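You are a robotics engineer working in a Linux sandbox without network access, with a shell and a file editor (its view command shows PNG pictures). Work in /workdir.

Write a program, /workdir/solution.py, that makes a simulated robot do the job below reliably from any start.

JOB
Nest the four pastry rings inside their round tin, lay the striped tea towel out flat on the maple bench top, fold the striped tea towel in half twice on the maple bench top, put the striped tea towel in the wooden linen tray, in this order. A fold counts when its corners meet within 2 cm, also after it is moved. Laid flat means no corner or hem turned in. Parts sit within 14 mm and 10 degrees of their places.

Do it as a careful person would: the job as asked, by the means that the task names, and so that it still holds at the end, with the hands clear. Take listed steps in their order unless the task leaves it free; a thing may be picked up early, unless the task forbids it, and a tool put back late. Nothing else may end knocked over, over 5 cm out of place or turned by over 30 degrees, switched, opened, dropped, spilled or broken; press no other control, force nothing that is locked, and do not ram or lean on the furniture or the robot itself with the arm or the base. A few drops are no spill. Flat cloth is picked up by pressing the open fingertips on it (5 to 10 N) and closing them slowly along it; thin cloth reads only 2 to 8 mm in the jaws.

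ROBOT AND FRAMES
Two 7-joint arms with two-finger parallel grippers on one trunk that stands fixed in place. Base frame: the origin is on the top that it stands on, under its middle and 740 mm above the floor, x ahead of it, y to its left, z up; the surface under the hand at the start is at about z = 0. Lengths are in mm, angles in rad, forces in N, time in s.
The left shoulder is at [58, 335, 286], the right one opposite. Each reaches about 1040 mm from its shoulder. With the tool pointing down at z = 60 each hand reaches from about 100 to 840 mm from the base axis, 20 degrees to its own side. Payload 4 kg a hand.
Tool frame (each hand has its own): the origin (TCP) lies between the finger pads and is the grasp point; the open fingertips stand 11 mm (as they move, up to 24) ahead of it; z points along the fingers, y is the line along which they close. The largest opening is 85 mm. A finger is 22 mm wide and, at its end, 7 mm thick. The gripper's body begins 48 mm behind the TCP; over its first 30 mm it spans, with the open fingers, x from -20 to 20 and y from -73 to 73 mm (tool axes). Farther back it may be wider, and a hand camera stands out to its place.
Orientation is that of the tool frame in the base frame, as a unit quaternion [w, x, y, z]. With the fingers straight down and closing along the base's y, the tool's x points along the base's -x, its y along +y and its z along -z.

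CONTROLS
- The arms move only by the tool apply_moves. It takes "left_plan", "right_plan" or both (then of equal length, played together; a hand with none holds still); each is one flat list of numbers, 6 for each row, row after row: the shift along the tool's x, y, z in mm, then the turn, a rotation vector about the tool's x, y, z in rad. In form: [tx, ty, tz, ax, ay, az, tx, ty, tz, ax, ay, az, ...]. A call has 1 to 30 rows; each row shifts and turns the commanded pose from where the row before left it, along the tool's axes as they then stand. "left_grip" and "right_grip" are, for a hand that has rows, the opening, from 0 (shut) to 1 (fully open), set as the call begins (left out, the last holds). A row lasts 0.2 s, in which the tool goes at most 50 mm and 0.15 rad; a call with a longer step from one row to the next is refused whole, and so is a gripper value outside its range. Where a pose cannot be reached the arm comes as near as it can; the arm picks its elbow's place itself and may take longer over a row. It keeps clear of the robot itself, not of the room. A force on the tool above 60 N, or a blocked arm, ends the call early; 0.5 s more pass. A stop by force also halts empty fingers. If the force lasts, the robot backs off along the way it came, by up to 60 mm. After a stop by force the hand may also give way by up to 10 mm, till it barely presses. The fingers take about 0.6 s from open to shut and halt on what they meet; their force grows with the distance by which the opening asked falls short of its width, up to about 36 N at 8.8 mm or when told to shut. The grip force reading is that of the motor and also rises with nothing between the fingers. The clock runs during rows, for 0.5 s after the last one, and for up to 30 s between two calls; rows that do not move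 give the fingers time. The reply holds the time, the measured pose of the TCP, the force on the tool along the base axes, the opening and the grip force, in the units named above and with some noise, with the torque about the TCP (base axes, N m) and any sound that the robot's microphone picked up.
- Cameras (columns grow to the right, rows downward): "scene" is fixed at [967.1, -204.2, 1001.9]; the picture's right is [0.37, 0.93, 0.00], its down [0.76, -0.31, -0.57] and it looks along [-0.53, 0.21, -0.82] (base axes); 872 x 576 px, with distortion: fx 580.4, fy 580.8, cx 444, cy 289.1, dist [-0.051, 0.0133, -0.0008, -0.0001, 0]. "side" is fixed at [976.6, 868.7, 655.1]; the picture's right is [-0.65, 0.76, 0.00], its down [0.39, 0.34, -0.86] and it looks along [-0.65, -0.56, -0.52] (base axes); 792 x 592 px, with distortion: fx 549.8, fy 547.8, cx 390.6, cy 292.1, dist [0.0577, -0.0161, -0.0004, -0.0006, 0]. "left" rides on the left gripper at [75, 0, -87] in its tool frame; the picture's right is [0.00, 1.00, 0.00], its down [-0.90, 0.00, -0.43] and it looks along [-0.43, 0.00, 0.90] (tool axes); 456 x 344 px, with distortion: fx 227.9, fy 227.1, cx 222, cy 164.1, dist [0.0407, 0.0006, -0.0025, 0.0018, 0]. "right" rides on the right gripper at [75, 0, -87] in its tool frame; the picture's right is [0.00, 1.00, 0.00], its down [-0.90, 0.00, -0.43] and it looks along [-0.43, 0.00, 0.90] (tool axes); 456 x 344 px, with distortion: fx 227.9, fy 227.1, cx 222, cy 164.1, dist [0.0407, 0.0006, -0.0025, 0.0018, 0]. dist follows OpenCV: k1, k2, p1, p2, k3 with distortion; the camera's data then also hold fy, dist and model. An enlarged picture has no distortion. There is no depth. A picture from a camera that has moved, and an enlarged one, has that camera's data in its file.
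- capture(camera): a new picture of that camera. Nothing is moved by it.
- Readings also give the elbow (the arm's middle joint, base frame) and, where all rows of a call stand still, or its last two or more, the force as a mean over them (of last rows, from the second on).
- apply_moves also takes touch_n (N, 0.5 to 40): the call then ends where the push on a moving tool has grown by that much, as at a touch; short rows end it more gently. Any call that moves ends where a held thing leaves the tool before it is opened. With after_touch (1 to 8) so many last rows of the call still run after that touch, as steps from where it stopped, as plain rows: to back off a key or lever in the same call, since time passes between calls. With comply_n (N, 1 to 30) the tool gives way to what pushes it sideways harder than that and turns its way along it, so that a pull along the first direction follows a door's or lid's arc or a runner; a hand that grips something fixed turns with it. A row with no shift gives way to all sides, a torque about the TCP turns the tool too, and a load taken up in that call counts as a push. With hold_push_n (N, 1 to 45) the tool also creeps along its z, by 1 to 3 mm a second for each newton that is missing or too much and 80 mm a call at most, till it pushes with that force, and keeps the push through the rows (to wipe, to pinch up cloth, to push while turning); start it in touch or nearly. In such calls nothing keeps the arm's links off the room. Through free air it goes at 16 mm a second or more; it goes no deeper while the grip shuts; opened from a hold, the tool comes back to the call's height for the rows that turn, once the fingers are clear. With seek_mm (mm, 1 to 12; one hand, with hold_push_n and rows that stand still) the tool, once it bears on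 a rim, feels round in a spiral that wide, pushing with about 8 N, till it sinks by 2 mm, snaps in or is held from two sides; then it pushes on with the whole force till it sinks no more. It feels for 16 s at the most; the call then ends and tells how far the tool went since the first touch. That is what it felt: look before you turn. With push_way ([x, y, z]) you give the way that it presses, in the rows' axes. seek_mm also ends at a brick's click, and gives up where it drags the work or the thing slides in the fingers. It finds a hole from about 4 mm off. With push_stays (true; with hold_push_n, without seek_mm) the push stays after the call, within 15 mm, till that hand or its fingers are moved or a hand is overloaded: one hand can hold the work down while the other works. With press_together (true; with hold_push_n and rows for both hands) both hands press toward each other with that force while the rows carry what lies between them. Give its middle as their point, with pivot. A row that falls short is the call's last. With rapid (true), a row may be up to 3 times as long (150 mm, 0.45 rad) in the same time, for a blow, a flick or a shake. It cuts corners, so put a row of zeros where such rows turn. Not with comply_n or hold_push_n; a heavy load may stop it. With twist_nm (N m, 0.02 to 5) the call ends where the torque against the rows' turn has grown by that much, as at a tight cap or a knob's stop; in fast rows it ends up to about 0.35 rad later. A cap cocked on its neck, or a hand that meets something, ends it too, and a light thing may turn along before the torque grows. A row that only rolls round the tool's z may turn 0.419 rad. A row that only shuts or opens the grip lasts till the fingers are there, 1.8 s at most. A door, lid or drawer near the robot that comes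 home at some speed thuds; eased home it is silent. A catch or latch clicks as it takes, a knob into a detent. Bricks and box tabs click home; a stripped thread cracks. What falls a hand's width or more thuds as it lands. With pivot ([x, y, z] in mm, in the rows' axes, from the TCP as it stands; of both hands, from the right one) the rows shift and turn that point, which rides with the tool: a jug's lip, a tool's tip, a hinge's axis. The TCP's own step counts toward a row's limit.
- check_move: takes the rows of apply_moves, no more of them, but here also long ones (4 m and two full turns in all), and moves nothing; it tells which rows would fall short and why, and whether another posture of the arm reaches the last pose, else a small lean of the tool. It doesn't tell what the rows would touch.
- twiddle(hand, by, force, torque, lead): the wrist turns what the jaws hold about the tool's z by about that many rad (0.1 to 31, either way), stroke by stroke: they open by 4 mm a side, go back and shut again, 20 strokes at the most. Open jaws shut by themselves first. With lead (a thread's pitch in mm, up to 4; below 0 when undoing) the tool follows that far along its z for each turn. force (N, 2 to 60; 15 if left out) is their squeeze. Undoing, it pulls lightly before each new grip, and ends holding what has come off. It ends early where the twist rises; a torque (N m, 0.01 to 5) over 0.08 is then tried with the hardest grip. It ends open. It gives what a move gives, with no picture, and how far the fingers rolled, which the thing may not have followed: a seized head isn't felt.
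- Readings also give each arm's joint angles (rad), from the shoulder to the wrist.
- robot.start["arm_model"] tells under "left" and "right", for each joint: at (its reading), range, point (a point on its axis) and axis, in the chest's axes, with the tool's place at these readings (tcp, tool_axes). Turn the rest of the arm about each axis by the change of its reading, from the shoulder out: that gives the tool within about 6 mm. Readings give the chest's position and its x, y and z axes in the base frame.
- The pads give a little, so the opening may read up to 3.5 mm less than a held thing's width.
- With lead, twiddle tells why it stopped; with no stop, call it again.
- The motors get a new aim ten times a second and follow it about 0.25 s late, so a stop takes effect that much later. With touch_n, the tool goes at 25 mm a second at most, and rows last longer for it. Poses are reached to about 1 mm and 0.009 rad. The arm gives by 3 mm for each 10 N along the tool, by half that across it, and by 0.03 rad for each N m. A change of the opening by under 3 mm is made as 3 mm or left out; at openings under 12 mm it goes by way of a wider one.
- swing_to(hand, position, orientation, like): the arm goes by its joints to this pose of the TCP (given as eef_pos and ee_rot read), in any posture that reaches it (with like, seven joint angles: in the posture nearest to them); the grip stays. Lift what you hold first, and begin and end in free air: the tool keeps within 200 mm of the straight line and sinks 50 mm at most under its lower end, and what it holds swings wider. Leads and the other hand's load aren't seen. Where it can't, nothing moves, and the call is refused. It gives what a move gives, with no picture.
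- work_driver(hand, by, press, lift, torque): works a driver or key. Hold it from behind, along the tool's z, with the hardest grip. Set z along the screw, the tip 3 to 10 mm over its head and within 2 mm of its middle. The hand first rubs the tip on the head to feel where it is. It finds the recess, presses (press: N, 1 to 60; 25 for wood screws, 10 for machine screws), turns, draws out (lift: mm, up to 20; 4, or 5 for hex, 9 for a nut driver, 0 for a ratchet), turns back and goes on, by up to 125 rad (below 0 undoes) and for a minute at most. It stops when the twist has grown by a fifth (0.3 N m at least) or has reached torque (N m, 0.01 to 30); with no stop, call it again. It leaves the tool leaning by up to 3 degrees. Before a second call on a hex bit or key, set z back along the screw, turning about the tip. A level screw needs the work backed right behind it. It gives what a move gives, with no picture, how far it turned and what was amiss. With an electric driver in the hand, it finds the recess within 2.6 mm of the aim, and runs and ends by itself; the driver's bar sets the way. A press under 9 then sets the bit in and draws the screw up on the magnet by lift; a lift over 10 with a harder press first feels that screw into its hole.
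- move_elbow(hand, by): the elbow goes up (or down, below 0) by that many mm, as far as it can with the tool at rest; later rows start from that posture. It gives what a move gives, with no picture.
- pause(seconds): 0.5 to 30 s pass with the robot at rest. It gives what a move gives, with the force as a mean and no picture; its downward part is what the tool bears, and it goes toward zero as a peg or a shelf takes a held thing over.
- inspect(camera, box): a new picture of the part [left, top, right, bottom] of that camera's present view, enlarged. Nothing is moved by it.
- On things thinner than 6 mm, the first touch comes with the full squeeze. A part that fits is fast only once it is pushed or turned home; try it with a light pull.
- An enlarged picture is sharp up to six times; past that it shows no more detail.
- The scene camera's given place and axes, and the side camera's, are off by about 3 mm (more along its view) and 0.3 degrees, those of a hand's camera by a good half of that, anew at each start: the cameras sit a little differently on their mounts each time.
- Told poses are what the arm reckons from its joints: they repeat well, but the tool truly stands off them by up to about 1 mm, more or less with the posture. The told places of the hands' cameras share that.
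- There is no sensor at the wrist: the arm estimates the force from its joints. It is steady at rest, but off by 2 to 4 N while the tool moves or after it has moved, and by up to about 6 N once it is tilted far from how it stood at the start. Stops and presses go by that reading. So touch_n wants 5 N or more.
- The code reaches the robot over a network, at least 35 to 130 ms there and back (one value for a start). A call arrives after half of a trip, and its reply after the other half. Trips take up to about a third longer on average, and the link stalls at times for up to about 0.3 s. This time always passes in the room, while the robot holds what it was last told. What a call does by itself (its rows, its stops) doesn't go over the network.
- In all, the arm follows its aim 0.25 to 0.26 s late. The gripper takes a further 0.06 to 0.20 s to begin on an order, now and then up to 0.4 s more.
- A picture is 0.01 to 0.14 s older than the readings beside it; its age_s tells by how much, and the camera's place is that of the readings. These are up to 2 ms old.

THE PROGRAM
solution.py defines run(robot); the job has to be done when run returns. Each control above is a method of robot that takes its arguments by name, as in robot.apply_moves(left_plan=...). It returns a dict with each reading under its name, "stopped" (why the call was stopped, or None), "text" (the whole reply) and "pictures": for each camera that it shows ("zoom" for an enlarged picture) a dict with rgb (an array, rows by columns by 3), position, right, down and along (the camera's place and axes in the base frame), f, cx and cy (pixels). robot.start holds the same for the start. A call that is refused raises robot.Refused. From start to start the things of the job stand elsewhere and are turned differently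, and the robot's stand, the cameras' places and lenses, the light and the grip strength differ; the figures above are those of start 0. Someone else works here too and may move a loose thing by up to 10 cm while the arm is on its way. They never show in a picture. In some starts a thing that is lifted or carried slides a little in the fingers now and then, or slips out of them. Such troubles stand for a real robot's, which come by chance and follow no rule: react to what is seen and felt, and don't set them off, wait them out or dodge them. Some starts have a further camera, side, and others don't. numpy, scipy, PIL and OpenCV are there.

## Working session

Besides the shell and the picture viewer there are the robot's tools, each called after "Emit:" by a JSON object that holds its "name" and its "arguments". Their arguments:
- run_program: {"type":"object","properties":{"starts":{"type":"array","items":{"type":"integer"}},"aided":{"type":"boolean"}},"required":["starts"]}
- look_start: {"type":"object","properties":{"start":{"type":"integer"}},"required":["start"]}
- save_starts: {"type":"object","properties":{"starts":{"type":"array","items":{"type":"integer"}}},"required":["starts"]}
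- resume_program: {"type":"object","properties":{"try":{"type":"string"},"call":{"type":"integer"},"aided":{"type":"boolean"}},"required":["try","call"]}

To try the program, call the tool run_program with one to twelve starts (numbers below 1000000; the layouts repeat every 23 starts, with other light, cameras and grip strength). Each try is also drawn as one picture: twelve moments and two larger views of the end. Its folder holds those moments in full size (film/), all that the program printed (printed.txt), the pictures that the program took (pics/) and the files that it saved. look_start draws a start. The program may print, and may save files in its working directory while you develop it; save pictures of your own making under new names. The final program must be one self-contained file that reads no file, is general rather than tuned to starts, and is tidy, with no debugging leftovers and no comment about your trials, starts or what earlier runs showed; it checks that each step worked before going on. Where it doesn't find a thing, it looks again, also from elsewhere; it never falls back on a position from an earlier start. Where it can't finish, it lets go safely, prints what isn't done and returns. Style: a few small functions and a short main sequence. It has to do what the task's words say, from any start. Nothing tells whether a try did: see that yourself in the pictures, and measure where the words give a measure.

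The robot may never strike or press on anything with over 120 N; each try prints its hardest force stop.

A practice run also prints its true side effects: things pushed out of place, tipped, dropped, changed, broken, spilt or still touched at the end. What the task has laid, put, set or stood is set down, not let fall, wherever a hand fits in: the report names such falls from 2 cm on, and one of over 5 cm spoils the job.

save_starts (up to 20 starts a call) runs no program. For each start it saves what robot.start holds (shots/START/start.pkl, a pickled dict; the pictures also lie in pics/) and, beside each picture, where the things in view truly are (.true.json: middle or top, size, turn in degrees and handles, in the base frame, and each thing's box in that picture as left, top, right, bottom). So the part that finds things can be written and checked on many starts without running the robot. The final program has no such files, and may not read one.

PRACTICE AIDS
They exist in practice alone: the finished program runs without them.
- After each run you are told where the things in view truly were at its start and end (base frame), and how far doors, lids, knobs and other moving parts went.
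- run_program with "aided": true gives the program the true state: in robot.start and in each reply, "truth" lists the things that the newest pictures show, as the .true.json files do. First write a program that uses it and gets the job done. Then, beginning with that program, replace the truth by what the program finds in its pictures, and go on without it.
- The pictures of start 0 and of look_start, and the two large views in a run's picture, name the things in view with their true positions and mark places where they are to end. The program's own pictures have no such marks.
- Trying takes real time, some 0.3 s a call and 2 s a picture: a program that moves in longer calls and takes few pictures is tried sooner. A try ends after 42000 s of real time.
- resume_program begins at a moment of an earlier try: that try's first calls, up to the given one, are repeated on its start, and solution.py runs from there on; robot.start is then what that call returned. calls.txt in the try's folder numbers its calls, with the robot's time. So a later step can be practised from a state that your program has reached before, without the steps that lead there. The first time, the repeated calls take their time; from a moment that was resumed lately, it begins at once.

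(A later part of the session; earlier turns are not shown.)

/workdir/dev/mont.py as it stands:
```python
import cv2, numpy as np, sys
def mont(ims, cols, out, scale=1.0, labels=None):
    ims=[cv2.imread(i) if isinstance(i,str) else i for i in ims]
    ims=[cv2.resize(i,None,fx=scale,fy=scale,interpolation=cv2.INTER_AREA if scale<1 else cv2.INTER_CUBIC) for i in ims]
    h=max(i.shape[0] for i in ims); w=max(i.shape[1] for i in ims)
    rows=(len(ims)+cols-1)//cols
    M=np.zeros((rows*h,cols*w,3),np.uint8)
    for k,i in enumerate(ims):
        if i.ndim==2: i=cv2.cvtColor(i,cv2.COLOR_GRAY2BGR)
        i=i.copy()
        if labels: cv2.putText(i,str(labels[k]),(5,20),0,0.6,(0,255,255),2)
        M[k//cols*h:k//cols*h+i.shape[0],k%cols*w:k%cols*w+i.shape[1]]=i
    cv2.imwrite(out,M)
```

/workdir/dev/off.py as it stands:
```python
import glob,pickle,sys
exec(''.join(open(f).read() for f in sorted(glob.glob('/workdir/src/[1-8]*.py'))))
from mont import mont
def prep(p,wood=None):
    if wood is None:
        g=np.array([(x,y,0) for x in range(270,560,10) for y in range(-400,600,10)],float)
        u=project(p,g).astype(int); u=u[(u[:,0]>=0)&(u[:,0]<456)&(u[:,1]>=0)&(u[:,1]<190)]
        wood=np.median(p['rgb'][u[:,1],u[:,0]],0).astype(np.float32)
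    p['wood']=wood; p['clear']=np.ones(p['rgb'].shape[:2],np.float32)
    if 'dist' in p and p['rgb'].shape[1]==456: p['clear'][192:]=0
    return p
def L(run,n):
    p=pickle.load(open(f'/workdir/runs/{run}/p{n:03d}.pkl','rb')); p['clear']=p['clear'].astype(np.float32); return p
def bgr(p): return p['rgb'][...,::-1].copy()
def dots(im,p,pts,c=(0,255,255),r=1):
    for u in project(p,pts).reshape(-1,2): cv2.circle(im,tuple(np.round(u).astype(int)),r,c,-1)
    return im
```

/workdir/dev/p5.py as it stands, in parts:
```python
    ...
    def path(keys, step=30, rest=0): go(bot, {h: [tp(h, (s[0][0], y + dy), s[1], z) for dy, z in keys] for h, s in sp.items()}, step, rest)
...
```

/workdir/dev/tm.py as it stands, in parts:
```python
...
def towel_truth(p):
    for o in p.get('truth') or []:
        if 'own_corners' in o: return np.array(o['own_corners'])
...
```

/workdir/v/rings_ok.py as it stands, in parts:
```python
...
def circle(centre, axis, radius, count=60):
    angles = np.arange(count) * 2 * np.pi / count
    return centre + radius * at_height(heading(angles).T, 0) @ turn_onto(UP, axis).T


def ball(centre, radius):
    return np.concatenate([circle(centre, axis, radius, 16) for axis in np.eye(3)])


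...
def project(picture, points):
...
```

```bash
cd /workdir && cat dev/ph.py dev/p4.py dev/p5.py dev/tm.py dev/sum.py
```

```text
SIDE = {"left": 1, "right": -1}
PINCH_OPENING, INSET, LOW = 42, 37, 25
V = {}
def T(bot, note=''):
    p = bot.look("scene", at_height(rect_corners(Rect(np.array([390., 80]), 0, (420, 860))), 0))
    t = _truth('tea towel'); V['open'] = t['lies_open']; log('TRUTH', note, str(np.array(t['own_corners']).astype(int).tolist()).replace(' ', ''), t['lies_open'], t['top_z']); return np.array(t['own_corners'])
def true_gap(bot):
    tr = [o for o in bot.robot.start['truth'] if 'linen tray' in o['name'] and 'top' in o][0]
    bo = [o for o in bot.robot.start['truth'] if 'drying' in o['name']][0]
    tray = Rect(np.array(tr['top'][:2]), np.radians(tr['yaw']), (260, 320)); board = Rect(np.array(bo['centre'][:2]), np.radians(bo['yaw']), (190, 270))
    return tray, board, (rect_corners(tray)[:, 1].max() + rect_corners(board)[:, 1].min()) / 2
def reach_lean(radius, z):
    for lean in sorted(np.arange(-0.5, 1.2, 0.02), key=abs):
        wrist = np.array([radius - 312 * np.sin(lean), z + 312 * np.cos(lean) - 286]); d = norm(wrist)
        if 236 < d < 712 and bearing(wrist) - np.arccos((d * d + 314 ** 2 - 421 ** 2) / (2 * d * 314)) + np.pi / 2 - lean < 1.98:
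            return lean
    return 0
def hold_pose(hand, at, inward, z):
    yaw = easy_yaw(hand, np.asarray(at, float), bearing(inward) - SIDE[hand] * np.pi / 2, 2 * np.pi)
    out = np.asarray(at, float)[:2] - SHOULDERS[hand][:2]
    return Pose(at_height(at, z), leaning(-reach_lean(norm(out), z) * at_height(across(unit(out)), 0), yaw))
def still(bot, hs, n, grip=None, **kw): bot.send({h: [bot.pose(h)] * (n + 1) for h in hs}, None if grip is None else {h: grip for h in hs}, **kw)
def go(bot, ways, step=48, rest=0, grips=None): return bot.send(bot.route(ways, step, rest), grips)
def pinch(bot, spots, z=LOW, opening=PINCH_OPENING):
    for attempt in range(2):
        bot.follow({h: [hold_pose(h, *s, 80), hold_pose(h, *s, z)] for h, s in spots.items()}, grips={h: opening for h in spots})
        still(bot, spots, 4, hold_push_n=7)
        if V['slow'] != attempt: still(bot, spots, 2, 0, hold_push_n=7); w = [bot.opening(h) for h in spots]; still(bot, spots, 1, 7)
        else: still(bot, spots, 2, 7, hold_push_n=7); w = [bot.opening(h) for h in spots]
        go(bot, {h: [shifted(bot.pose(h), 3 * UP)] for h in spots}); still(bot, spots, 1, 0)
        go(bot, {h: [shifted(bot.pose(h), 25 * UP)] for h in spots})
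        log('PINCH', 'slow' if V['slow'] != attempt else 'fast', *w, '>', *[f"{bot.opening(h)}/{bot.readings[h + '_grasp_force']:.0f}" for h in spots])
        spots = {h: s for h, s in spots.items() if bot.opening(h) < 0.8}
        if not spots: return
    raise Trouble('pinch failed')
def release(bot, hands, sweep=None):
    bot.grip({h: PINCH_OPENING for h in hands})
    bot.follow({h: [shifted(bot.pose(h), at_height(sweep[h], 12) if sweep else 12 * UP), shifted(bot.pose(h), at_height(sweep[h], 90) if sweep else 90 * UP)] for h in hands}, step=30)
def overhead(bot, hand, at, dist, r):
    at = at_height(at, 0); pose = view_pose(at, dist, -np.pi)
    go(bot, {hand: [hold_pose(hand, pose.at[:2], (0, -SIDE[hand]), pose.at[2])]}, rest=1, grips={hand: 85})
    return bot.look(hand, circle(at, UP, r, 12))
def both(bot, keys, half, y, step=48, rest=0):
    bot.follow({h: [hold_pose(h, (x, y + SIDE[h] * half), (dx, -SIDE[h]), z) for x, z, dx in keys] for h in HANDS}, step, rest=rest)
def bis(c, i):
    return unit(unit((c[(i + 1) % 4] - c[i])[:2]) + unit((c[i - 1] - c[i])[:2]))
def stretch(bot, x, y, z, dx, most):
    half = min(norm(bot.pose('left').at - bot.pose('right').at) / 2 - 10, most / 2 - 40)
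    both(bot, [(x, z, dx)], half, y)
    st = bot.send(bot.route({h: [hold_pose(h, (x, y + SIDE[h] * most / 2), (dx, -SIDE[h]), z)] for h in HANDS}, 3.5), touch_n=6)
    span = norm(bot.pose('left').at - bot.pose('right').at); log('SPAN', span, st)
    if st and 'left the tool' in st: raise Trouble(st)
    return span / 2 - (10 if st else 0)
def lay(bot, y, way):
    half = stretch(bot, 420, y, 345, way, 440)
    if way > 0:
        both(bot, [(620, 340, 1)], half, y, rest=2)
        both(bot, [(610, 200, 1), (450, 60, 1), (310, LOW + 3, 1)], half, y, step=35)
    else:
        both(bot, [(235, 340, -1)], half, y, rest=3)
        both(bot, [(255, 290, -1), (420, 150, -1), (520, 50, -1), (560, LOW + 3, -1)], half, y, step=35)
    release(bot, HANDS); bot.park(HANDS)
    c = T(bot, 'laid'); overhead(bot, 'left', c.mean(0), 440, 290); bot.park(['left']); return c
def edge_pair(c, way):
    pair = min(([0, 1], [2, 3]), key=lambda p: way * c[p, 0].mean()); return sorted(pair, key=lambda i: -c[i, 1])
def open_up(bot, y):
    c = T(bot, 'heap'); cen = np.array([o for o in _S['truth'] if 'tea towel' in o['name'] and 'centre' in o][0]['centre'])
    d = unit((cen - c[3])[:2])
    pinch(bot, {'left': (c[3, :2] + INSET * d, d)})
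    D = (0, -1)
    bot.move('left', hold_pose('left', (420, y + 50), D, 350), hold_pose('left', (410, y - 130), D, 575), rest=3)
    bot.move('left', hold_pose('left', (400, y + 30), D, 420), hold_pose('left', (390, y + 210), D, 240), rest=1)
    c = T(bot, 'tail')
    overhead(bot, 'right', c[1], 260, 110)
    d = unit((np.array([390, y + 210]) - c[1, :2]))
    pinch(bot, {'right': (c[1, :2] + 32 * d, d)})
    half = stretch(bot, 330, y - 20, 330, 0, 500)
    both(bot, [(240, 330, 0)], half, y - 20, rest=4)
    T(bot, 'diag')
    both(bot, [(280, 260, 0), (430, 140, 0), (540, 70, 0)], half, y - 20, step=35)
    bot.move('right', hold_pose('right', (540, y - 10 - half), (0, 1), 55)); release(bot, ['right'])
    c = T(bot, 'released')
    overhead(bot, 'right', c[2] + [40, 0, 0], 320, 170)
    d = bis(c, 2)
    pinch(bot, {'right': (c[2, :2] + INSET * d, d)})
def fold1(bot, c):
    l, r = edge_pair(c, -1); ways, sweep = {}, {}
    pinch(bot, {h: (c[i, :2] + INSET * bis(c, i), bis(c, i)) for h, i in (('left', l), ('right', r))})
    for h, i in (('left', l), ('right', r)):
        j = 3 - i; a = c[i, :2] + INSET * bis(c, i); b = c[j, :2] + (INSET + 8) * bis(c, j)
        d0 = bis(c, i); d1 = -bis(c, j) if V['yaw'] else d0; b = b + 6 * (c[i ^ 1] - c[i])[:2] / 450 * 0
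        ways[h] = [hold_pose(h, a + (b - a) * t, unit(d0 * (1 - t) + d1 * t), z) for t, z in ((.2, 85), (.5, 125), (.8, 85), (1, 45), (1, 31))]
        sweep[h] = -25 * bis(c, j)
    bot.follow(ways, step=25); T(bot, 'fold1held')
    release(bot, HANDS, sweep if V['sweep'] else None); bot.park(HANDS)
    c = T(bot, 'fold1'); overhead(bot, 'left', c.mean(0) + [70, 0, 0], 400, 270); bot.park(['left']); return c
def fold2(bot, c):
    L, R = c[c[:, 1] > c[:, 1].mean(), :2].mean(0), c[c[:, 1] < c[:, 1].mean(), :2].mean(0)
    d = unit(L - R); n = -across(d); a = R + 72 * n + 34 * d; b = L + 72 * n - 44 * d
    pinch(bot, {'right': (a, d)}, z=27)
    bot.move('right', *[hold_pose('right', a + (b - a) * t, d, z) for t, z in ((.2, 110), (.5, 180), (.8, 110), (1, 50), (1, 35))], step=25); T(bot, 'fold2held')
    release(bot, ['right'], {'right': 25 * d} if V['sweep'] else None); bot.park(['right'])
    c = T(bot, 'fold2'); overhead(bot, 'left', c.mean(0) + [70, -110, 0], 300, 170); return c

SIDE = {"left": 1, "right": -1}
PINCH_OPENING, INSET, LOW = 42, 37, 25
V = {}
def T(bot, note=''):
    p = bot.look("scene", at_height(rect_corners(Rect(np.array([390., 80]), 0, (420, 860))), 0))
    t = _truth('tea towel'); V['open'] = t['lies_open']; log('TRUTH', note, str(np.array(t['own_corners']).astype(int).tolist()).replace(' ', ''), t['lies_open'], t['top_z']); return np.array(t['own_corners'])
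def true_gap(bot):
    tr = [o for o in bot.robot.start['truth'] if 'linen tray' in o['name'] and 'top' in o][0]
    bo = [o for o in bot.robot.start['truth'] if 'drying' in o['name']][0]
    tray = Rect(np.array(tr['top'][:2]), np.radians(tr['yaw']), (260, 320)); board = Rect(np.array(bo['centre'][:2]), np.radians(bo['yaw']), (190, 270))
    return tray, board, (rect_corners(tray)[:, 1].max() + rect_corners(board)[:, 1].min()) / 2
def reach_lean(radius, z):
    for lean in sorted(np.arange(-0.5, 1.2, 0.02), key=abs):
        wrist = np.array([radius - 312 * np.sin(lean), z + 312 * np.cos(lean) - 286]); d = norm(wrist)
        if 236 < d < 712 and bearing(wrist) - np.arccos((d * d + 314 ** 2 - 421 ** 2) / (2 * d * 314)) + np.pi / 2 - lean < 1.98:
            return lean
    return 0
def hold_pose(hand, at, inward, z):
    yaw = easy_yaw(hand, np.asarray(at, float), bearing(inward) - SIDE[hand] * np.pi / 2, 2 * np.pi)
    out = np.asarray(at, float)[:2] - SHOULDERS[hand][:2]
    return Pose(at_height(at, z), leaning(-reach_lean(norm(out), z) * at_height(across(unit(out)), 0), yaw))
def still(bot, hs, n, grip=None, **kw): bot.send({h: [bot.pose(h)] * (n + 1) for h in hs}, None if grip is None else {h: grip for h in hs}, **kw)
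def go(bot, ways, step=48, rest=0, grips=None): return bot.send(bot.route(ways, step, rest), grips)
def pinch(bot, spots, z=LOW, opening=PINCH_OPENING):
    for attempt in range(2):
        bot.follow({h: [hold_pose(h, *s, 80), hold_pose(h, *s, z)] for h, s in spots.items()}, grips={h: opening for h in spots})
        still(bot, spots, 4, hold_push_n=7)
        if V['slow'] != attempt: still(bot, spots, 2, 0, hold_push_n=7); w = [bot.opening(h) for h in spots]; still(bot, spots, 1, 7)
        else: still(bot, spots, 2, 7, hold_push_n=7); w = [bot.opening(h) for h in spots]
        go(bot, {h: [shifted(bot.pose(h), 3 * UP)] for h in spots}); still(bot, spots, 1, 0)
        go(bot, {h: [shifted(bot.pose(h), 25 * UP)] for h in spots})
        log('PINCH', 'slow' if V['slow'] != attempt else 'fast', *w, '>', *[f"{bot.opening(h)}/{bot.readings[h + '_grasp_force']:.0f}" for h in spots])
        spots = {h: s for h, s in spots.items() if bot.opening(h) < 0.8}
        if not spots: return
    raise Trouble('pinch failed')
def release(bot, hands, sweep=None):
    bot.grip({h: PINCH_OPENING for h in hands})
    bot.follow({h: [shifted(bot.pose(h), at_height(sweep[h], 12) if sweep else 12 * UP), shifted(bot.pose(h), at_height(sweep[h], 90) if sweep else 90 * UP)] for h in hands}, step=30)
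def overhead(bot, hand, at, dist, r):
    at = at_height(at, 0); pose = view_pose(at, dist, -np.pi)
    go(bot, {hand: [hold_pose(hand, pose.at[:2], (0, -SIDE[hand]), pose.at[2])]}, rest=1, grips={hand: 85})
    return bot.look(hand, circle(at, UP, r, 12))
def both(bot, keys, half, y, step=48, rest=0):
    bot.follow({h: [hold_pose(h, (x, y + SIDE[h] * half), (dx, -SIDE[h]), z) for x, z, dx in keys] for h in HANDS}, step, rest=rest)
def bis(c, i):
    return unit(unit((c[(i + 1) % 4] - c[i])[:2]) + unit((c[i - 1] - c[i])[:2]))
def stretch(bot, x, y, z, dx, most):
    half = min(norm(bot.pose('left').at - bot.pose('right').at) / 2 - 10, most / 2 - 40)
    both(bot, [(x, z, dx)], half, y)
    st = bot.send(bot.route({h: [hold_pose(h, (x, y + SIDE[h] * most / 2), (dx, -SIDE[h]), z)] for h in HANDS}, 3.5), touch_n=6)
    span = norm(bot.pose('left').at - bot.pose('right').at); log('SPAN', span, st)
    if st and 'left the tool' in st: raise Trouble(st)
    return span / 2 - (10 if st else 0)
def lay(bot, y, way):
    half = stretch(bot, 420, y, 345, way, 440)
    if way > 0:
        both(bot, [(620, 340, 1)], half, y, rest=2)
        both(bot, [(610, 200, 1), (450, 60, 1), (310, LOW + 3, 1)], half, y, step=35)
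    else:
        both(bot, [(235, 340, -1)], half, y, rest=3)
        both(bot, [(255, 290, -1), (420, 150, -1), (520, 50, -1), (560, LOW + 3, -1)], half, y, step=35)
    release(bot, HANDS); bot.park(HANDS)
    c = T(bot, 'laid'); overhead(bot, 'left', c.mean(0), 440, 290); bot.park(['left']); return c
def edge_pair(c, way):
    pair = min(([0, 1], [2, 3]), key=lambda p: way * c[p, 0].mean()); return sorted(pair, key=lambda i: -c[i, 1])
def open_up(bot, y):
    c = T(bot, 'heap'); cen = np.array([o for o in _S['truth'] if 'tea towel' in o['name'] and 'centre' in o][0]['centre'])
    d = unit((cen - c[3])[:2])
    pinch(bot, {'left': (c[3, :2] + INSET * d, d)})
    D = (0, -1)
    bot.move('left', hold_pose('left', (420, y + 50), D, 350), hold_pose('left', (410, y - 130), D, 575), rest=3)
    bot.move('left', hold_pose('left', (400, y + 30), D, 420), hold_pose('left', (390, y + 210), D, 240), rest=1)
    c = T(bot, 'tail')
    overhead(bot, 'right', c[1], 260, 110)
    d = unit((np.array([390, y + 210]) - c[1, :2]))
    pinch(bot, {'right': (c[1, :2] + 32 * d, d)})
    half = stretch(bot, 330, y - 20, 330, 0, 500)
    both(bot, [(240, 330, 0)], half, y - 20, rest=4)
    T(bot, 'diag')
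    both(bot, [(280, 260, 0), (430, 140, 0), (540, 70, 0)], half, y - 20, step=35)
    bot.move('right', hold_pose('right', (540, y - 10 - half), (0, 1), 55)); release(bot, ['right'])
    c = T(bot, 'released')
    overhead(bot, 'right', c[2] + [40, 0, 0], 320, 170)
    d = bis(c, 2)
    pinch(bot, {'right': (c[2, :2] + INSET * d, d)})
def fold1(bot, c):
    l, r = edge_pair(c, -1); ways, sweep = {}, {}
    pinch(bot, {h: (c[i, :2] + INSET * bis(c, i), bis(c, i)) for h, i in (('left', l), ('right', r))})
    for h, i in (('left', l), ('right', r)):
        j = 3 - i; a = c[i, :2] + INSET * bis(c, i); b = c[j, :2] + (INSET + 8) * bis(c, j)
        d0 = bis(c, i); d1 = -bis(c, j) if V['yaw'] else d0; b = b + 6 * (c[i ^ 1] - c[i])[:2] / 450 * 0
        ways[h] = [hold_pose(h, a + (b - a) * t, unit(d0 * (1 - t) + d1 * t), z) for t, z in ((.2, 85), (.5, 125), (.8, 85), (1, 45), (1, 31))]
        sweep[h] = -25 * bis(c, j)
    bot.follow(ways, step=25); T(bot, 'fold1held')
    release(bot, HANDS, sweep if V['sweep'] else None); bot.park(HANDS)
    c = T(bot, 'fold1'); overhead(bot, 'left', c.mean(0) + [70, 0, 0], 400, 270); bot.park(['left']); return c
def fold2(bot, c):
    L, R = c[c[:, 1] > c[:, 1].mean(), :2].mean(0), c[c[:, 1] < c[:, 1].mean(), :2].mean(0)
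    d = unit(L - R); n = -across(d); a = R + 72 * n + 34 * d; b = L + 72 * n - 44 * d
    pinch(bot, {'right': (a, d)}, z=27)
    bot.move('right', *[hold_pose('right', a + (b - a) * t, d, z) for t, z in ((.2, 110), (.5, 180), (.8, 110), (1, 50), (1, 35))], step=25); T(bot, 'fold2held')
    release(bot, ['right'], {'right': 25 * d} if V['sweep'] else None); bot.park(['right'])
    c = T(bot, 'fold2'); overhead(bot, 'left', c.mean(0) + [70, -110, 0], 300, 170); return c
def _run(robot):
    bot = Bot(robot); bot.calibrate(); bot.park(HANDS)
    tray, board, y = true_gap(bot); k = int(abs(sum(robot.start['pictures']['scene']['position'])) * 10)
    V.update(slow=k % 2, yaw=k // 2 % 2, sweep=k // 4 % 2); log('gap', y, V)
    open_up(bot, y)
    way = 1; c = lay(bot, y, way)
    for _ in range(2):
        if V['open'] > 0.93: break
        way = -way; l, r = edge_pair(c, way)
        pinch(bot, {h: (c[i, :2] + INSET * unit([way, -SIDE[h]]), unit([way, -SIDE[h]])) for h, i in (('left', l), ('right', r))})
        c = lay(bot, y, way)
    if V['open'] > 0.9: fold2(bot, fold1(bot, c))

SIDE = {"left": 1, "right": -1}
PINCH_OPENING, INSET, LOW = 42, 37, 25
V = {}
def T(bot, note=''):
    p = bot.look("scene", at_height(rect_corners(Rect(np.array([390., 80]), 0, (420, 860))), 0))
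    t = _truth('tea towel'); V['open'] = t['lies_open']; log('TRUTH', note, str(np.array(t['own_corners']).astype(int).tolist()).replace(' ', ''), t['lies_open'], t['top_z']); return np.array(t['own_corners'])
def true_gap(bot):
    tr = [o for o in bot.robot.start['truth'] if 'linen tray' in o['name'] and 'top' in o][0]
    bo = [o for o in bot.robot.start['truth'] if 'drying' in o['name']][0]
    tray = Rect(np.array(tr['top'][:2]), np.radians(tr['yaw']), (260, 320)); board = Rect(np.array(bo['centre'][:2]), np.radians(bo['yaw']), (190, 270))
    return tray, board, (rect_corners(tray)[:, 1].max() + rect_corners(board)[:, 1].min()) / 2
def reach_lean(radius, z):
    for lean in sorted(np.arange(-0.5, 1.2, 0.02), key=abs):
        wrist = np.array([radius - 312 * np.sin(lean), z + 312 * np.cos(lean) - 286]); d = norm(wrist)
        if 236 < d < 712 and bearing(wrist) - np.arccos((d * d + 314 ** 2 - 421 ** 2) / (2 * d * 314)) + np.pi / 2 - lean < 1.98:
            return lean
    return 0
def hold_pose(hand, at, inward, z):
    yaw = easy_yaw(hand, np.asarray(at, float), bearing(inward) - SIDE[hand] * np.pi / 2, 2 * np.pi)
    out = np.asarray(at, float)[:2] - SHOULDERS[hand][:2]
    return Pose(at_height(at, z), leaning(-reach_lean(norm(out), z) * at_height(across(unit(out)), 0), yaw))
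def still(bot, hs, n, grip=None, **kw): bot.send({h: [bot.pose(h)] * (n + 1) for h in hs}, None if grip is None else {h: grip for h in hs}, **kw)
def go(bot, ways, step=48, rest=0, grips=None): return bot.send(bot.route(ways, step, rest), grips)
def pinch(bot, spots, z=LOW, opening=PINCH_OPENING):
    for attempt in range(2):
        bot.follow({h: [hold_pose(h, *s, 80), hold_pose(h, *s, z)] for h, s in spots.items()}, grips={h: opening for h in spots})
        still(bot, spots, 4, hold_push_n=7)
        if V['slow'] != attempt: still(bot, spots, 2, 0, hold_push_n=7); w = [bot.opening(h) for h in spots]; still(bot, spots, 1, 7)
        else: still(bot, spots, 2, 7, hold_push_n=7); w = [bot.opening(h) for h in spots]
        go(bot, {h: [shifted(bot.pose(h), 3 * UP)] for h in spots}); still(bot, spots, 1, 0)
        go(bot, {h: [shifted(bot.pose(h), 25 * UP)] for h in spots})
        log('PINCH', 'slow' if V['slow'] != attempt else 'fast', *w, '>', *[f"{bot.opening(h)}/{bot.readings[h + '_grasp_force']:.0f}" for h in spots])
        spots = {h: s for h, s in spots.items() if bot.opening(h) < 0.8}
        if not spots: return
    raise Trouble('pinch failed')
def release(bot, hands, sweep=None):
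    bot.grip({h: PINCH_OPENING for h in hands})
    bot.follow({h: [shifted(bot.pose(h), at_height(sweep[h], 12) if sweep else 12 * UP), shifted(bot.pose(h), at_height(sweep[h], 90) if sweep else 90 * UP)] for h in hands}, step=30)
def overhead(bot, hand, at, dist, r):
    at = at_height(at, 0); pose = view_pose(at, dist, -np.pi)
    go(bot, {hand: [hold_pose(hand, pose.at[:2], (0, -SIDE[hand]), pose.at[2])]}, rest=1, grips={hand: 85})
    return bot.look(hand, circle(at, UP, r, 12))
def both(bot, keys, half, y, step=48, rest=0):
    bot.follow({h: [hold_pose(h, (x, y + SIDE[h] * half), (dx, -SIDE[h]), z) for x, z, dx in keys] for h in HANDS}, step, rest=rest)
def bis(c, i):
    return unit(unit((c[(i + 1) % 4] - c[i])[:2]) + unit((c[i - 1] - c[i])[:2]))
def stretch(bot, x, y, z, dx, most):
    half = min(norm(bot.pose('left').at - bot.pose('right').at) / 2 - 10, most / 2 - 40)
    both(bot, [(x, z, dx)], half, y)
    st = bot.send(bot.route({h: [hold_pose(h, (x, y + SIDE[h] * most / 2), (dx, -SIDE[h]), z)] for h in HANDS}, 3.5), touch_n=6)
    span = norm(bot.pose('left').at - bot.pose('right').at); log('SPAN', span, st)
    if st and 'left the tool' in st: raise Trouble(st)
    return span / 2 - (10 if st else 0)
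def lay(bot, y, way):
    half = stretch(bot, 420, y, 345, way, 440)
    if way > 0:
        both(bot, [(620, 340, 1)], half, y, rest=2)
        both(bot, [(610, 200, 1), (450, 60, 1), (310, LOW + 3, 1)], half, y, step=35)
    else:
        both(bot, [(235, 340, -1)], half, y, rest=3)
        both(bot, [(255, 290, -1), (420, 150, -1), (520, 50, -1), (560, LOW + 3, -1)], half, y, step=35)
    release(bot, HANDS); bot.park(HANDS)
    c = T(bot, 'laid'); overhead(bot, 'left', c.mean(0), 440, 290); bot.park(['left']); return c
def edge_pair(c, way):
    pair = min(([0, 1], [2, 3]), key=lambda p: way * c[p, 0].mean()); return sorted(pair, key=lambda i: -c[i, 1])
def open_up(bot, y):
    c = T(bot, 'heap'); cen = np.array([o for o in _S['truth'] if 'tea towel' in o['name'] and 'centre' in o][0]['centre'])
    d = unit((cen - c[3])[:2])
    pinch(bot, {'left': (c[3, :2] + INSET * d, d)})
    D = (0, -1)
    bot.move('left', hold_pose('left', (420, y + 50), D, 350), hold_pose('left', (410, y - 130), D, 575), rest=3)
    bot.move('left', hold_pose('left', (400, y + 30), D, 420), hold_pose('left', (390, y + 210), D, 240), rest=1)
    c = T(bot, 'tail')
    overhead(bot, 'right', c[1], 260, 110)
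    d = unit((np.array([390, y + 210]) - c[1, :2]))
    pinch(bot, {'right': (c[1, :2] + 32 * d, d)})
    half = stretch(bot, 330, y - 20, 330, 0, 500)
    both(bot, [(240, 330, 0)], half, y - 20, rest=4)
    T(bot, 'diag')
    both(bot, [(280, 260, 0), (430, 140, 0), (540, 70, 0)], half, y - 20, step=35)
    bot.move('right', hold_pose('right', (540, y - 10 - half), (0, 1), 55)); release(bot, ['right'])
    c = T(bot, 'released')
    overhead(bot, 'right', c[2] + [40, 0, 0], 320, 170)
    d = bis(c, 2)
    pinch(bot, {'right': (c[2, :2] + INSET * d, d)})
def fold1(bot, c):
    l, r = edge_pair(c, -1); ways, sweep = {}, {}
    pinch(bot, {h: (c[i, :2] + INSET * bis(c, i), bis(c, i)) for h, i in (('left', l), ('right', r))})
    for h, i in (('left', l), ('right', r)):
        j = 3 - i; a = c[i, :2] + INSET * bis(c, i); b = c[j, :2] + (INSET + 8) * bis(c, j)
        d0 = bis(c, i); d1 = -bis(c, j) if V['yaw'] else d0; b = b + 6 * (c[i ^ 1] - c[i])[:2] / 450 * 0
        ways[h] = [hold_pose(h, a + (b - a) * t, unit(d0 * (1 - t) + d1 * t), z) for t, z in ((.2, 85), (.5, 125), (.8, 85), (1, 45), (1, 31))]
        sweep[h] = -25 * bis(c, j)
    bot.follow(ways, step=25); T(bot, 'fold1held')
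    release(bot, HANDS, sweep if V['sweep'] else None); bot.park(HANDS)
    c = T(bot, 'fold1'); overhead(bot, 'left', c.mean(0) + [70, 0, 0], 400, 270); bot.park(['left']); return c
def fold2(bot, c):
    L, R = c[c[:, 1] > c[:, 1].mean(), :2].mean(0), c[c[:, 1] < c[:, 1].mean(), :2].mean(0)
    d = unit(L - R); n = -across(d); a = R + 72 * n + 34 * d; b = L + 72 * n - 44 * d
    pinch(bot, {'right': (a, d)}, z=27)
    bot.move('right', *[hold_pose('right', a + (b - a) * t, d, z) for t, z in ((.2, 110), (.5, 180), (.8, 110), (1, 50), (1, 35))], step=25); T(bot, 'fold2held')
    release(bot, ['right'], {'right': 25 * d} if V['sweep'] else None); bot.park(['right'])
    c = T(bot, 'fold2'); overhead(bot, 'left', c.mean(0) + [70, -110, 0], 300, 170); return c
def tp(hand, at, yaw, z):
    out = np.asarray(at, float)[:2] - SHOULDERS[hand][:2]
    return Pose(at_height(at, z), leaning(-reach_lean(norm(out), z) * at_height(across(unit(out)), 0), easy_yaw(hand, np.asarray(at, float), yaw, 2 * np.pi)))
def pin(bot, spots, opening, force, mode, thick=1):
    z = tip_length(opening) + thick + 1.5
    go(bot, {h: [tp(h, *s, 80), tp(h, *s, z)] for h, s in spots.items()}, grips={h: opening for h in spots})
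    still(bot, spots, 4, hold_push_n=force)
    if mode == 'slow': still(bot, spots, 2, 0, hold_push_n=force); w = [bot.opening(h) for h in spots]; still(bot, spots, 1, max(w) + 4)
    elif mode == 'steps':
        for g in np.linspace(opening, 9, int(opening / 8))[1:]: still(bot, spots, 1, g, hold_push_n=force)
        w = [bot.opening(h) for h in spots]
    else: still(bot, spots, 2, 9, hold_push_n=force); w = [bot.opening(h) for h in spots]
    go(bot, {h: [shifted(bot.pose(h), 3 * UP)] for h in spots}); still(bot, spots, 1, 0)
    go(bot, {h: [shifted(bot.pose(h), 25 * UP)] for h in spots})
    log('PINCH', opening, force, mode, *w, '>', *[f"{bot.opening(h)}/{bot.readings[h + '_grasp_force']:.0f}" for h in spots])
    return [h for h in spots if bot.opening(h) < 0.8]
def _run(robot):
    bot = Bot(robot); c = T(bot, 'begin'); k = int(c[0, 1]) % 4; log('gap', {'k': k})
    y = c[:, 1].mean(); bot.park(HANDS)
    # drag inward with pressed fingers
    sp = {h: ((315, y + SIDE[h] * 150), -np.pi) for h in HANDS}
    go(bot, {h: [tp(h, *s, 80), tp(h, *s, 26)] for h, s in sp.items()}, grips={h: 40 for h in sp}); still(bot, sp, 3, hold_push_n=4)
    bot.send(bot.route({h: [shifted(bot.pose(h), [-28, 0, 0])] for h in sp}, 8), hold_push_n=4); bot.rise(HANDS, 100); bot.park(HANDS)
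    c = T(bot, 'wiped'); y = (c[0, 1] + c[1, 1]) / 2; far = (c[0, 0] + c[1, 0]) / 2 + 3
    sp = {'left': ((far - 14, y), -np.pi), 'right': ((far - 315 + 16, y), -np.pi)}
    todo = dict(sp)
    for o in (56, 64, 70):
        todo = {h: sp[h] for h in pin(bot, todo, o, 7, 'slow' if k % 2 else 'steps')}
        if not todo: break
    def path(keys, step=30, rest=0): go(bot, {h: [tp(h, (s[0][0], y + dy), s[1], z) for dy, z in keys] for h, s in sp.items()}, step, rest)
    path([(0, 200), (150, 300)], rest=4); T(bot, 'hang1')
    path([(120, 240), (0, 110), (-70, 50), (-100, 30)]); release(bot, HANDS); bot.park(HANDS)
    c = T(bot, 'fold1'); overhead(bot, 'left', c.mean(0) - [0, 110, 0], 360, 230); bot.park(['left'])
    tests = [(56, 7, 'slow'), (56, 10, 'steps'), (70, 7, 'steps'), (56, 5, 'fast'), (70, 10, 'slow'), (44, 14, 'steps')]
    for o, f, m in tests[k:] + tests[:k]:
        i = 0 if (o, f, m) in tests[::2] else 3
        s = 1 if i == 3 else -1
        pair = [j for j in range(4) if (c[j, 0] < c[:, 0].mean()) == (i == 3)]
        at = np.array([(max if s > 0 else min)(c[pair, 0]) + s * (o / 2 + 22), c[pair, 1].min() - 15])
        pin(bot, {'left': (at, -np.pi / 2)}, o, f, m, 3)
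        go(bot, {'left': [tp('left', at, -np.pi / 2, 85)]}); c = T(bot, 'lifted'); log('PINCH', 'z', c[pair, 2]); bot.look('left', ball(bot.pose('left').at - 30 * UP, 90))
        go(bot, {'left': [tp('left', at + [s * 10, 0], -np.pi / 2, 29)]}, 20); bot.grip({'left': o}); bot.rise(['left'], 90); c = T(bot, 'back')
"""montage of logged pictures: tm.py out cols width run:n,n,n run:n ..."""
import sys,os; sys.path.insert(0,'/workdir/dev')
from off import *
def towel_truth(p):
    for o in p.get('truth') or []:
        if 'own_corners' in o: return np.array(o['own_corners'])
def show(run,n,w,mark=True):
    p=L(run,n); im=bgr(p); s=w/im.shape[1]
    im=cv2.resize(im,None,fx=s,fy=s,interpolation=cv2.INTER_AREA)
    c=towel_truth(p)
    if c is not None and mark:
        for i,u in enumerate(project(p,c)*s):
            u=tuple(np.clip(u,-999,2999).astype(int).tolist()); cv2.circle(im,u,2,(0,0,255),-1); cv2.putText(im,str(i),(u[0]+4,u[1]-4),0,0.45,(0,0,255),1)
    cv2.putText(im,f"{run.split('start')[1]}:{n}",(3,14),0,0.5,(0,255,255),1)
    return im
if __name__=='__main__':
    out,cols,w=sys.argv[1],int(sys.argv[2]),int(sys.argv[3]); ims=[]
    for a in sys.argv[4:]:
        run,ns=a.split(':')
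        if ns in('scene','left','right','all'):
            ns=[int(f[1:-4]) for f in sorted(os.listdir('/workdir/runs/'+run)) if f.endswith('.pkl') and int(f[1:-4])>5 and ns in('all',L(run,int(f[1:-4]))['camera'])]
        else: ns=[int(n) for n in ns.split(',')]
        ims+=[show(run,n,w) for n in ns]
    mont(ims,cols,'/workdir/v/'+out+'.png')
import sys,re,glob
for d in sorted(glob.glob(f'/workdir/runs/{sys.argv[1]}_start*'),key=lambda d:int(d.split('start')[1])):
    if len(sys.argv)>2 and d.split('start')[1] not in sys.argv[2:]: continue
    out=[]; ls=open(d+'/log.txt').read().split('\n')
    for l in ls:
        m=re.match(r'\[(\d+)\|(\d+)\] +(.*)',l)
        if not m: continue
        n,t,r=int(m[1]),int(m[2]),m[3]
        if r.startswith('gap'): out.append(r[r.index('{'):])
        if r.startswith('PINCH'): out.append('('+r[6:]+')')
        if r.startswith('SPAN'): out.append(f"span{r.split()[1][:3]}{'' if 'None' not in r else '-'}")
        if 'left the tool' in r and r.startswith('mv'): out.append(f'LOST{n}')
        if 'out of reach' in r and r.startswith('mv'): out.append(f'REACH{n}')
        if r.startswith('TRUTH') and r.split()[1] not in('heap','diag'): out.append(f"{r.split()[1]}@{n}:{r.split()[3]}")
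    print(d.split('start')[1],*out)
```

```bash
cd /workdir && ls runs/018_start5 runs/018_start5/pics | head -80; grep -E "TRUTH|PINCH" runs/018_start5/log.txt; python3 dev/tm.py a 4 400 018_start5:left; cat dev/off.py; nproc; free -g
```

```text
runs/018_start5:
calls.txt
film
film.png
log.txt
p002.pkl
p010.pkl
p023.pkl
p028.pkl
p031.pkl
p041.pkl
p042.pkl
p046.pkl
p059.pkl
p060.pkl
p064.pkl
p078.pkl
p079.pkl
p083.pkl
p091.pkl
p092.pkl
p096.pkl
p105.pkl
p106.pkl
p110.pkl
p121.pkl
p122.pkl
p126.pkl
pics
printed.txt
solution.py

runs/018_start5/pics:
074_left.json
074_left.png
075_right.json
075_right.png
076_scene.json
076_scene.png
077_scene.json
077_scene.png
078_zoom.json
078_zoom.png
088_zoom.json
088_zoom.png
105_zoom.json
105_zoom.png
111_zoom.json
111_zoom.png
113_left.json
113_left.png
114_zoom.json
114_zoom.png
126_zoom.json
126_zoom.png
127_zoom.json
127_zoom.png
131_zoom.json
131_zoom.png
146_zoom.json
146_zoom.png
147_zoom.json
147_zoom.png
151_zoom.json
151_zoom.png
167_zoom.json
167_zoom.png
168_zoom.json
168_zoom.png
172_zoom.json
172_zoom.png
181_zoom.json
181_zoom.png
182_zoom.json
182_zoom.png
186_zoom.json
186_zoom.png
196_zoom.json
196_zoom.png
197_zoom.json
[2|0] TRUTH begin [[598,288,7],[591,-177,0],[278,-174,3],[294,263,2]] 0.95 23.00
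[10|106] TRUTH wiped [[573,288,9],[571,-174,1],[247,-174,3],[271,274,2]] 0.96 22.00
[21|128] PINCH 56 7 steps 9.20 7.30 > 2.8/12 3.1/23
[23|134] TRUTH hang1 [[574,225,68],[565,219,62],[240,204,70],[256,211,74]] 0.07 293.00
[28|145] TRUTH fold1 [[579,163,14],[568,170,6],[238,159,1],[253,163,3]] 0.50 25.00
[39|166] PINCH 56 7 slow 11.50 > 12.0/26
[41|167] TRUTH lifted [[521,174,38],[554,174,8],[257,173,1],[282,180,1]] 0.46 77.00
[41|167] PINCH z [38.0, 8.0]
[46|170] TRUTH back [[553,175,14],[560,172,7],[258,174,1],[291,186,1]] 0.47 27.00
[57|186] PINCH 56 10 steps 12.00 > 3.6/30
[59|186] TRUTH lifted [[553,190,10],[559,189,7],[345,186,1],[319,184,34]] 0.42 83.00
[59|186] PINCH z [1.0, 34.0]
[64|191] TRUTH back [[553,192,10],[558,191,7],[308,197,1],[292,182,1]] 0.43 40.00
[76|205] PINCH 70 7 steps 5.90 > 3.6/30
[78|206] TRUTH lifted [[520,184,39],[504,186,11],[294,209,1],[311,224,11]] 0.40 96.00
[78|206] PINCH z [39.0, 11.0]
[83|211] TRUTH back [[529,198,5],[512,163,1],[294,209,1],[311,224,12]] 0.42 47.00
[89|219] PINCH 56 5 fast 9.50 > 3.6/30
[91|220] TRUTH lifted [[554,203,7],[516,179,1],[352,223,1],[340,216,32]] 0.39 80.00
[91|220] PINCH z [1.0, 32.0]
[96|225] TRUTH back [[555,203,7],[517,180,1],[333,227,2],[315,220,5]] 0.41 39.00
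[103|236] PINCH 70 10 slow 3.90 > 3.9/29
[105|237] TRUTH lifted [[476,218,3],[460,187,1],[303,241,6],[354,260,1]] 0.36 97.00
[105|237] PINCH z [3.0, 1.0]
[110|242] TRUTH back [[521,231,4],[464,185,1],[303,241,5],[355,258,1]] 0.39 49.00
[119|253] PINCH 44 14 steps 5.90 > 2.5/30
[121|254] TRUTH lifted [[524,233,4],[464,186,1],[309,246,3],[396,248,16]] 0.37 76.00
[121|254] PINCH z [3.0, 16.0]
[126|257] TRUTH back [[525,233,4],[465,186,1],[305,245,4],[347,245,13]] 0.38 44.00
import glob,pickle,sys
exec(''.join(open(f).read() for f in sorted(glob.glob('/workdir/src/[1-8]*.py'))))
from mont import mont
def prep(p,wood=None):
    if wood is None:
        g=np.array([(x,y,0) for x in range(270,560,10) for y in range(-400,600,10)],float)
        u=project(p,g).astype(int); u=u[(u[:,0]>=0)&(u[:,0]<456)&(u[:,1]>=0)&(u[:,1]<190)]
        wood=np.median(p['rgb'][u[:,1],u[:,0]],0).astype(np.float32)
    p['wood']=wood; p['clear']=np.ones(p['rgb'].shape[:2],np.float32)
    if 'dist' in p and p['rgb'].shape[1]==456: p['clear'][192:]=0
    return p
def L(run,n):
    p=pickle.load(open(f'/workdir/runs/{run}/p{n:03d}.pkl','rb')); p['clear']=p['clear'].astype(np.float32); return p
def bgr(p): return p['rgb'][...,::-1].copy()
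def dots(im,p,pts,c=(0,255,255),r=1):
    for u in project(p,pts).reshape(-1,2): cv2.circle(im,tuple(np.round(u).astype(int)),r,c,-1)
    return im
2
               total        used        free      shared  buff/cache   available
Mem:               3           0           3           0           0           3
Swap:              0           0           0
```

View /workdir/v/a.png

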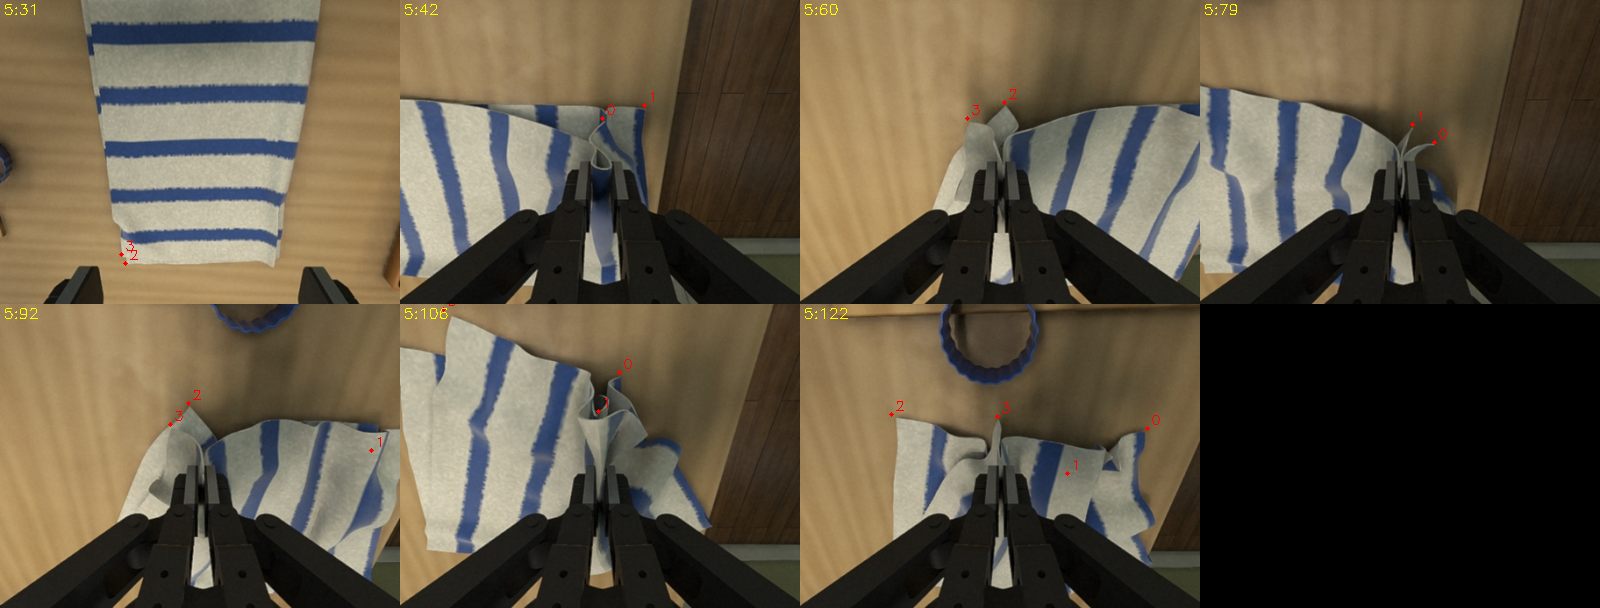

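```bash
cd /workdir && cat > dev/crop.py <<'E'
"""crop.py out cols size run:n,n  -- crops of logged pictures round the towel's true corners"""
import sys; sys.path.insert(0,'/workdir/dev')
from tm import *
out,cols,w=sys.argv[1],int(sys.argv[2]),int(sys.argv[3]); ims=[]
for a in sys.argv[4:]:
    run,ns=a.split(':')
    if ns in('scene','left','right','all'): ns=[int(f[1:-4]) for f in sorted(os.listdir('/workdir/runs/'+run)) if f.endswith('.pkl') and int(f[1:-4])>1 and ns in('all',L(run,int(f[1:-4]))['camera'])]
    else: ns=[int(n) for n in ns.split(',')]
    for n in ns:
        p=L(run,n); c=towel_truth(p); im=bgr(p)
        t=[o for o in p['truth'] if 'own_corners' in o][0]
        pts=np.concatenate([c,ball(np.array(t['centre'],float),140)])
        u=project(p,pts); lo,hi=u.min(0)-25,u.max(0)+25; m=(lo+hi)/2; r=max((hi-lo)[0]/4,(hi-lo)[1]/3)*2
        s=w/(2*r); M=np.array([[s,0,w/2-s*m[0]],[0,s,w*3/8-s*m[1]]])
        im=cv2.warpAffine(im,M,(w,w*3//4),flags=cv2.INTER_AREA)
        for i,v in enumerate(project(p,c)*s+M[:,2]):
            v=tuple(v.astype(int).tolist()); cv2.circle(im,v,2,(0,0,255),-1); cv2.putText(im,str(i),(v[0]+4,v[1]-4),0,0.45,(0,0,255),1)
        cv2.putText(im,f"{run.split('start')[1]}:{n}",(3,14),0,0.5,(0,255,255),1); ims.append(im)
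mont(ims,cols,'/workdir/v/'+out+'.png')
E
python3 dev/crop.py a 4 400 018_start5:10,23,28,41,59,78,91,105
```

```text
(no output)
```

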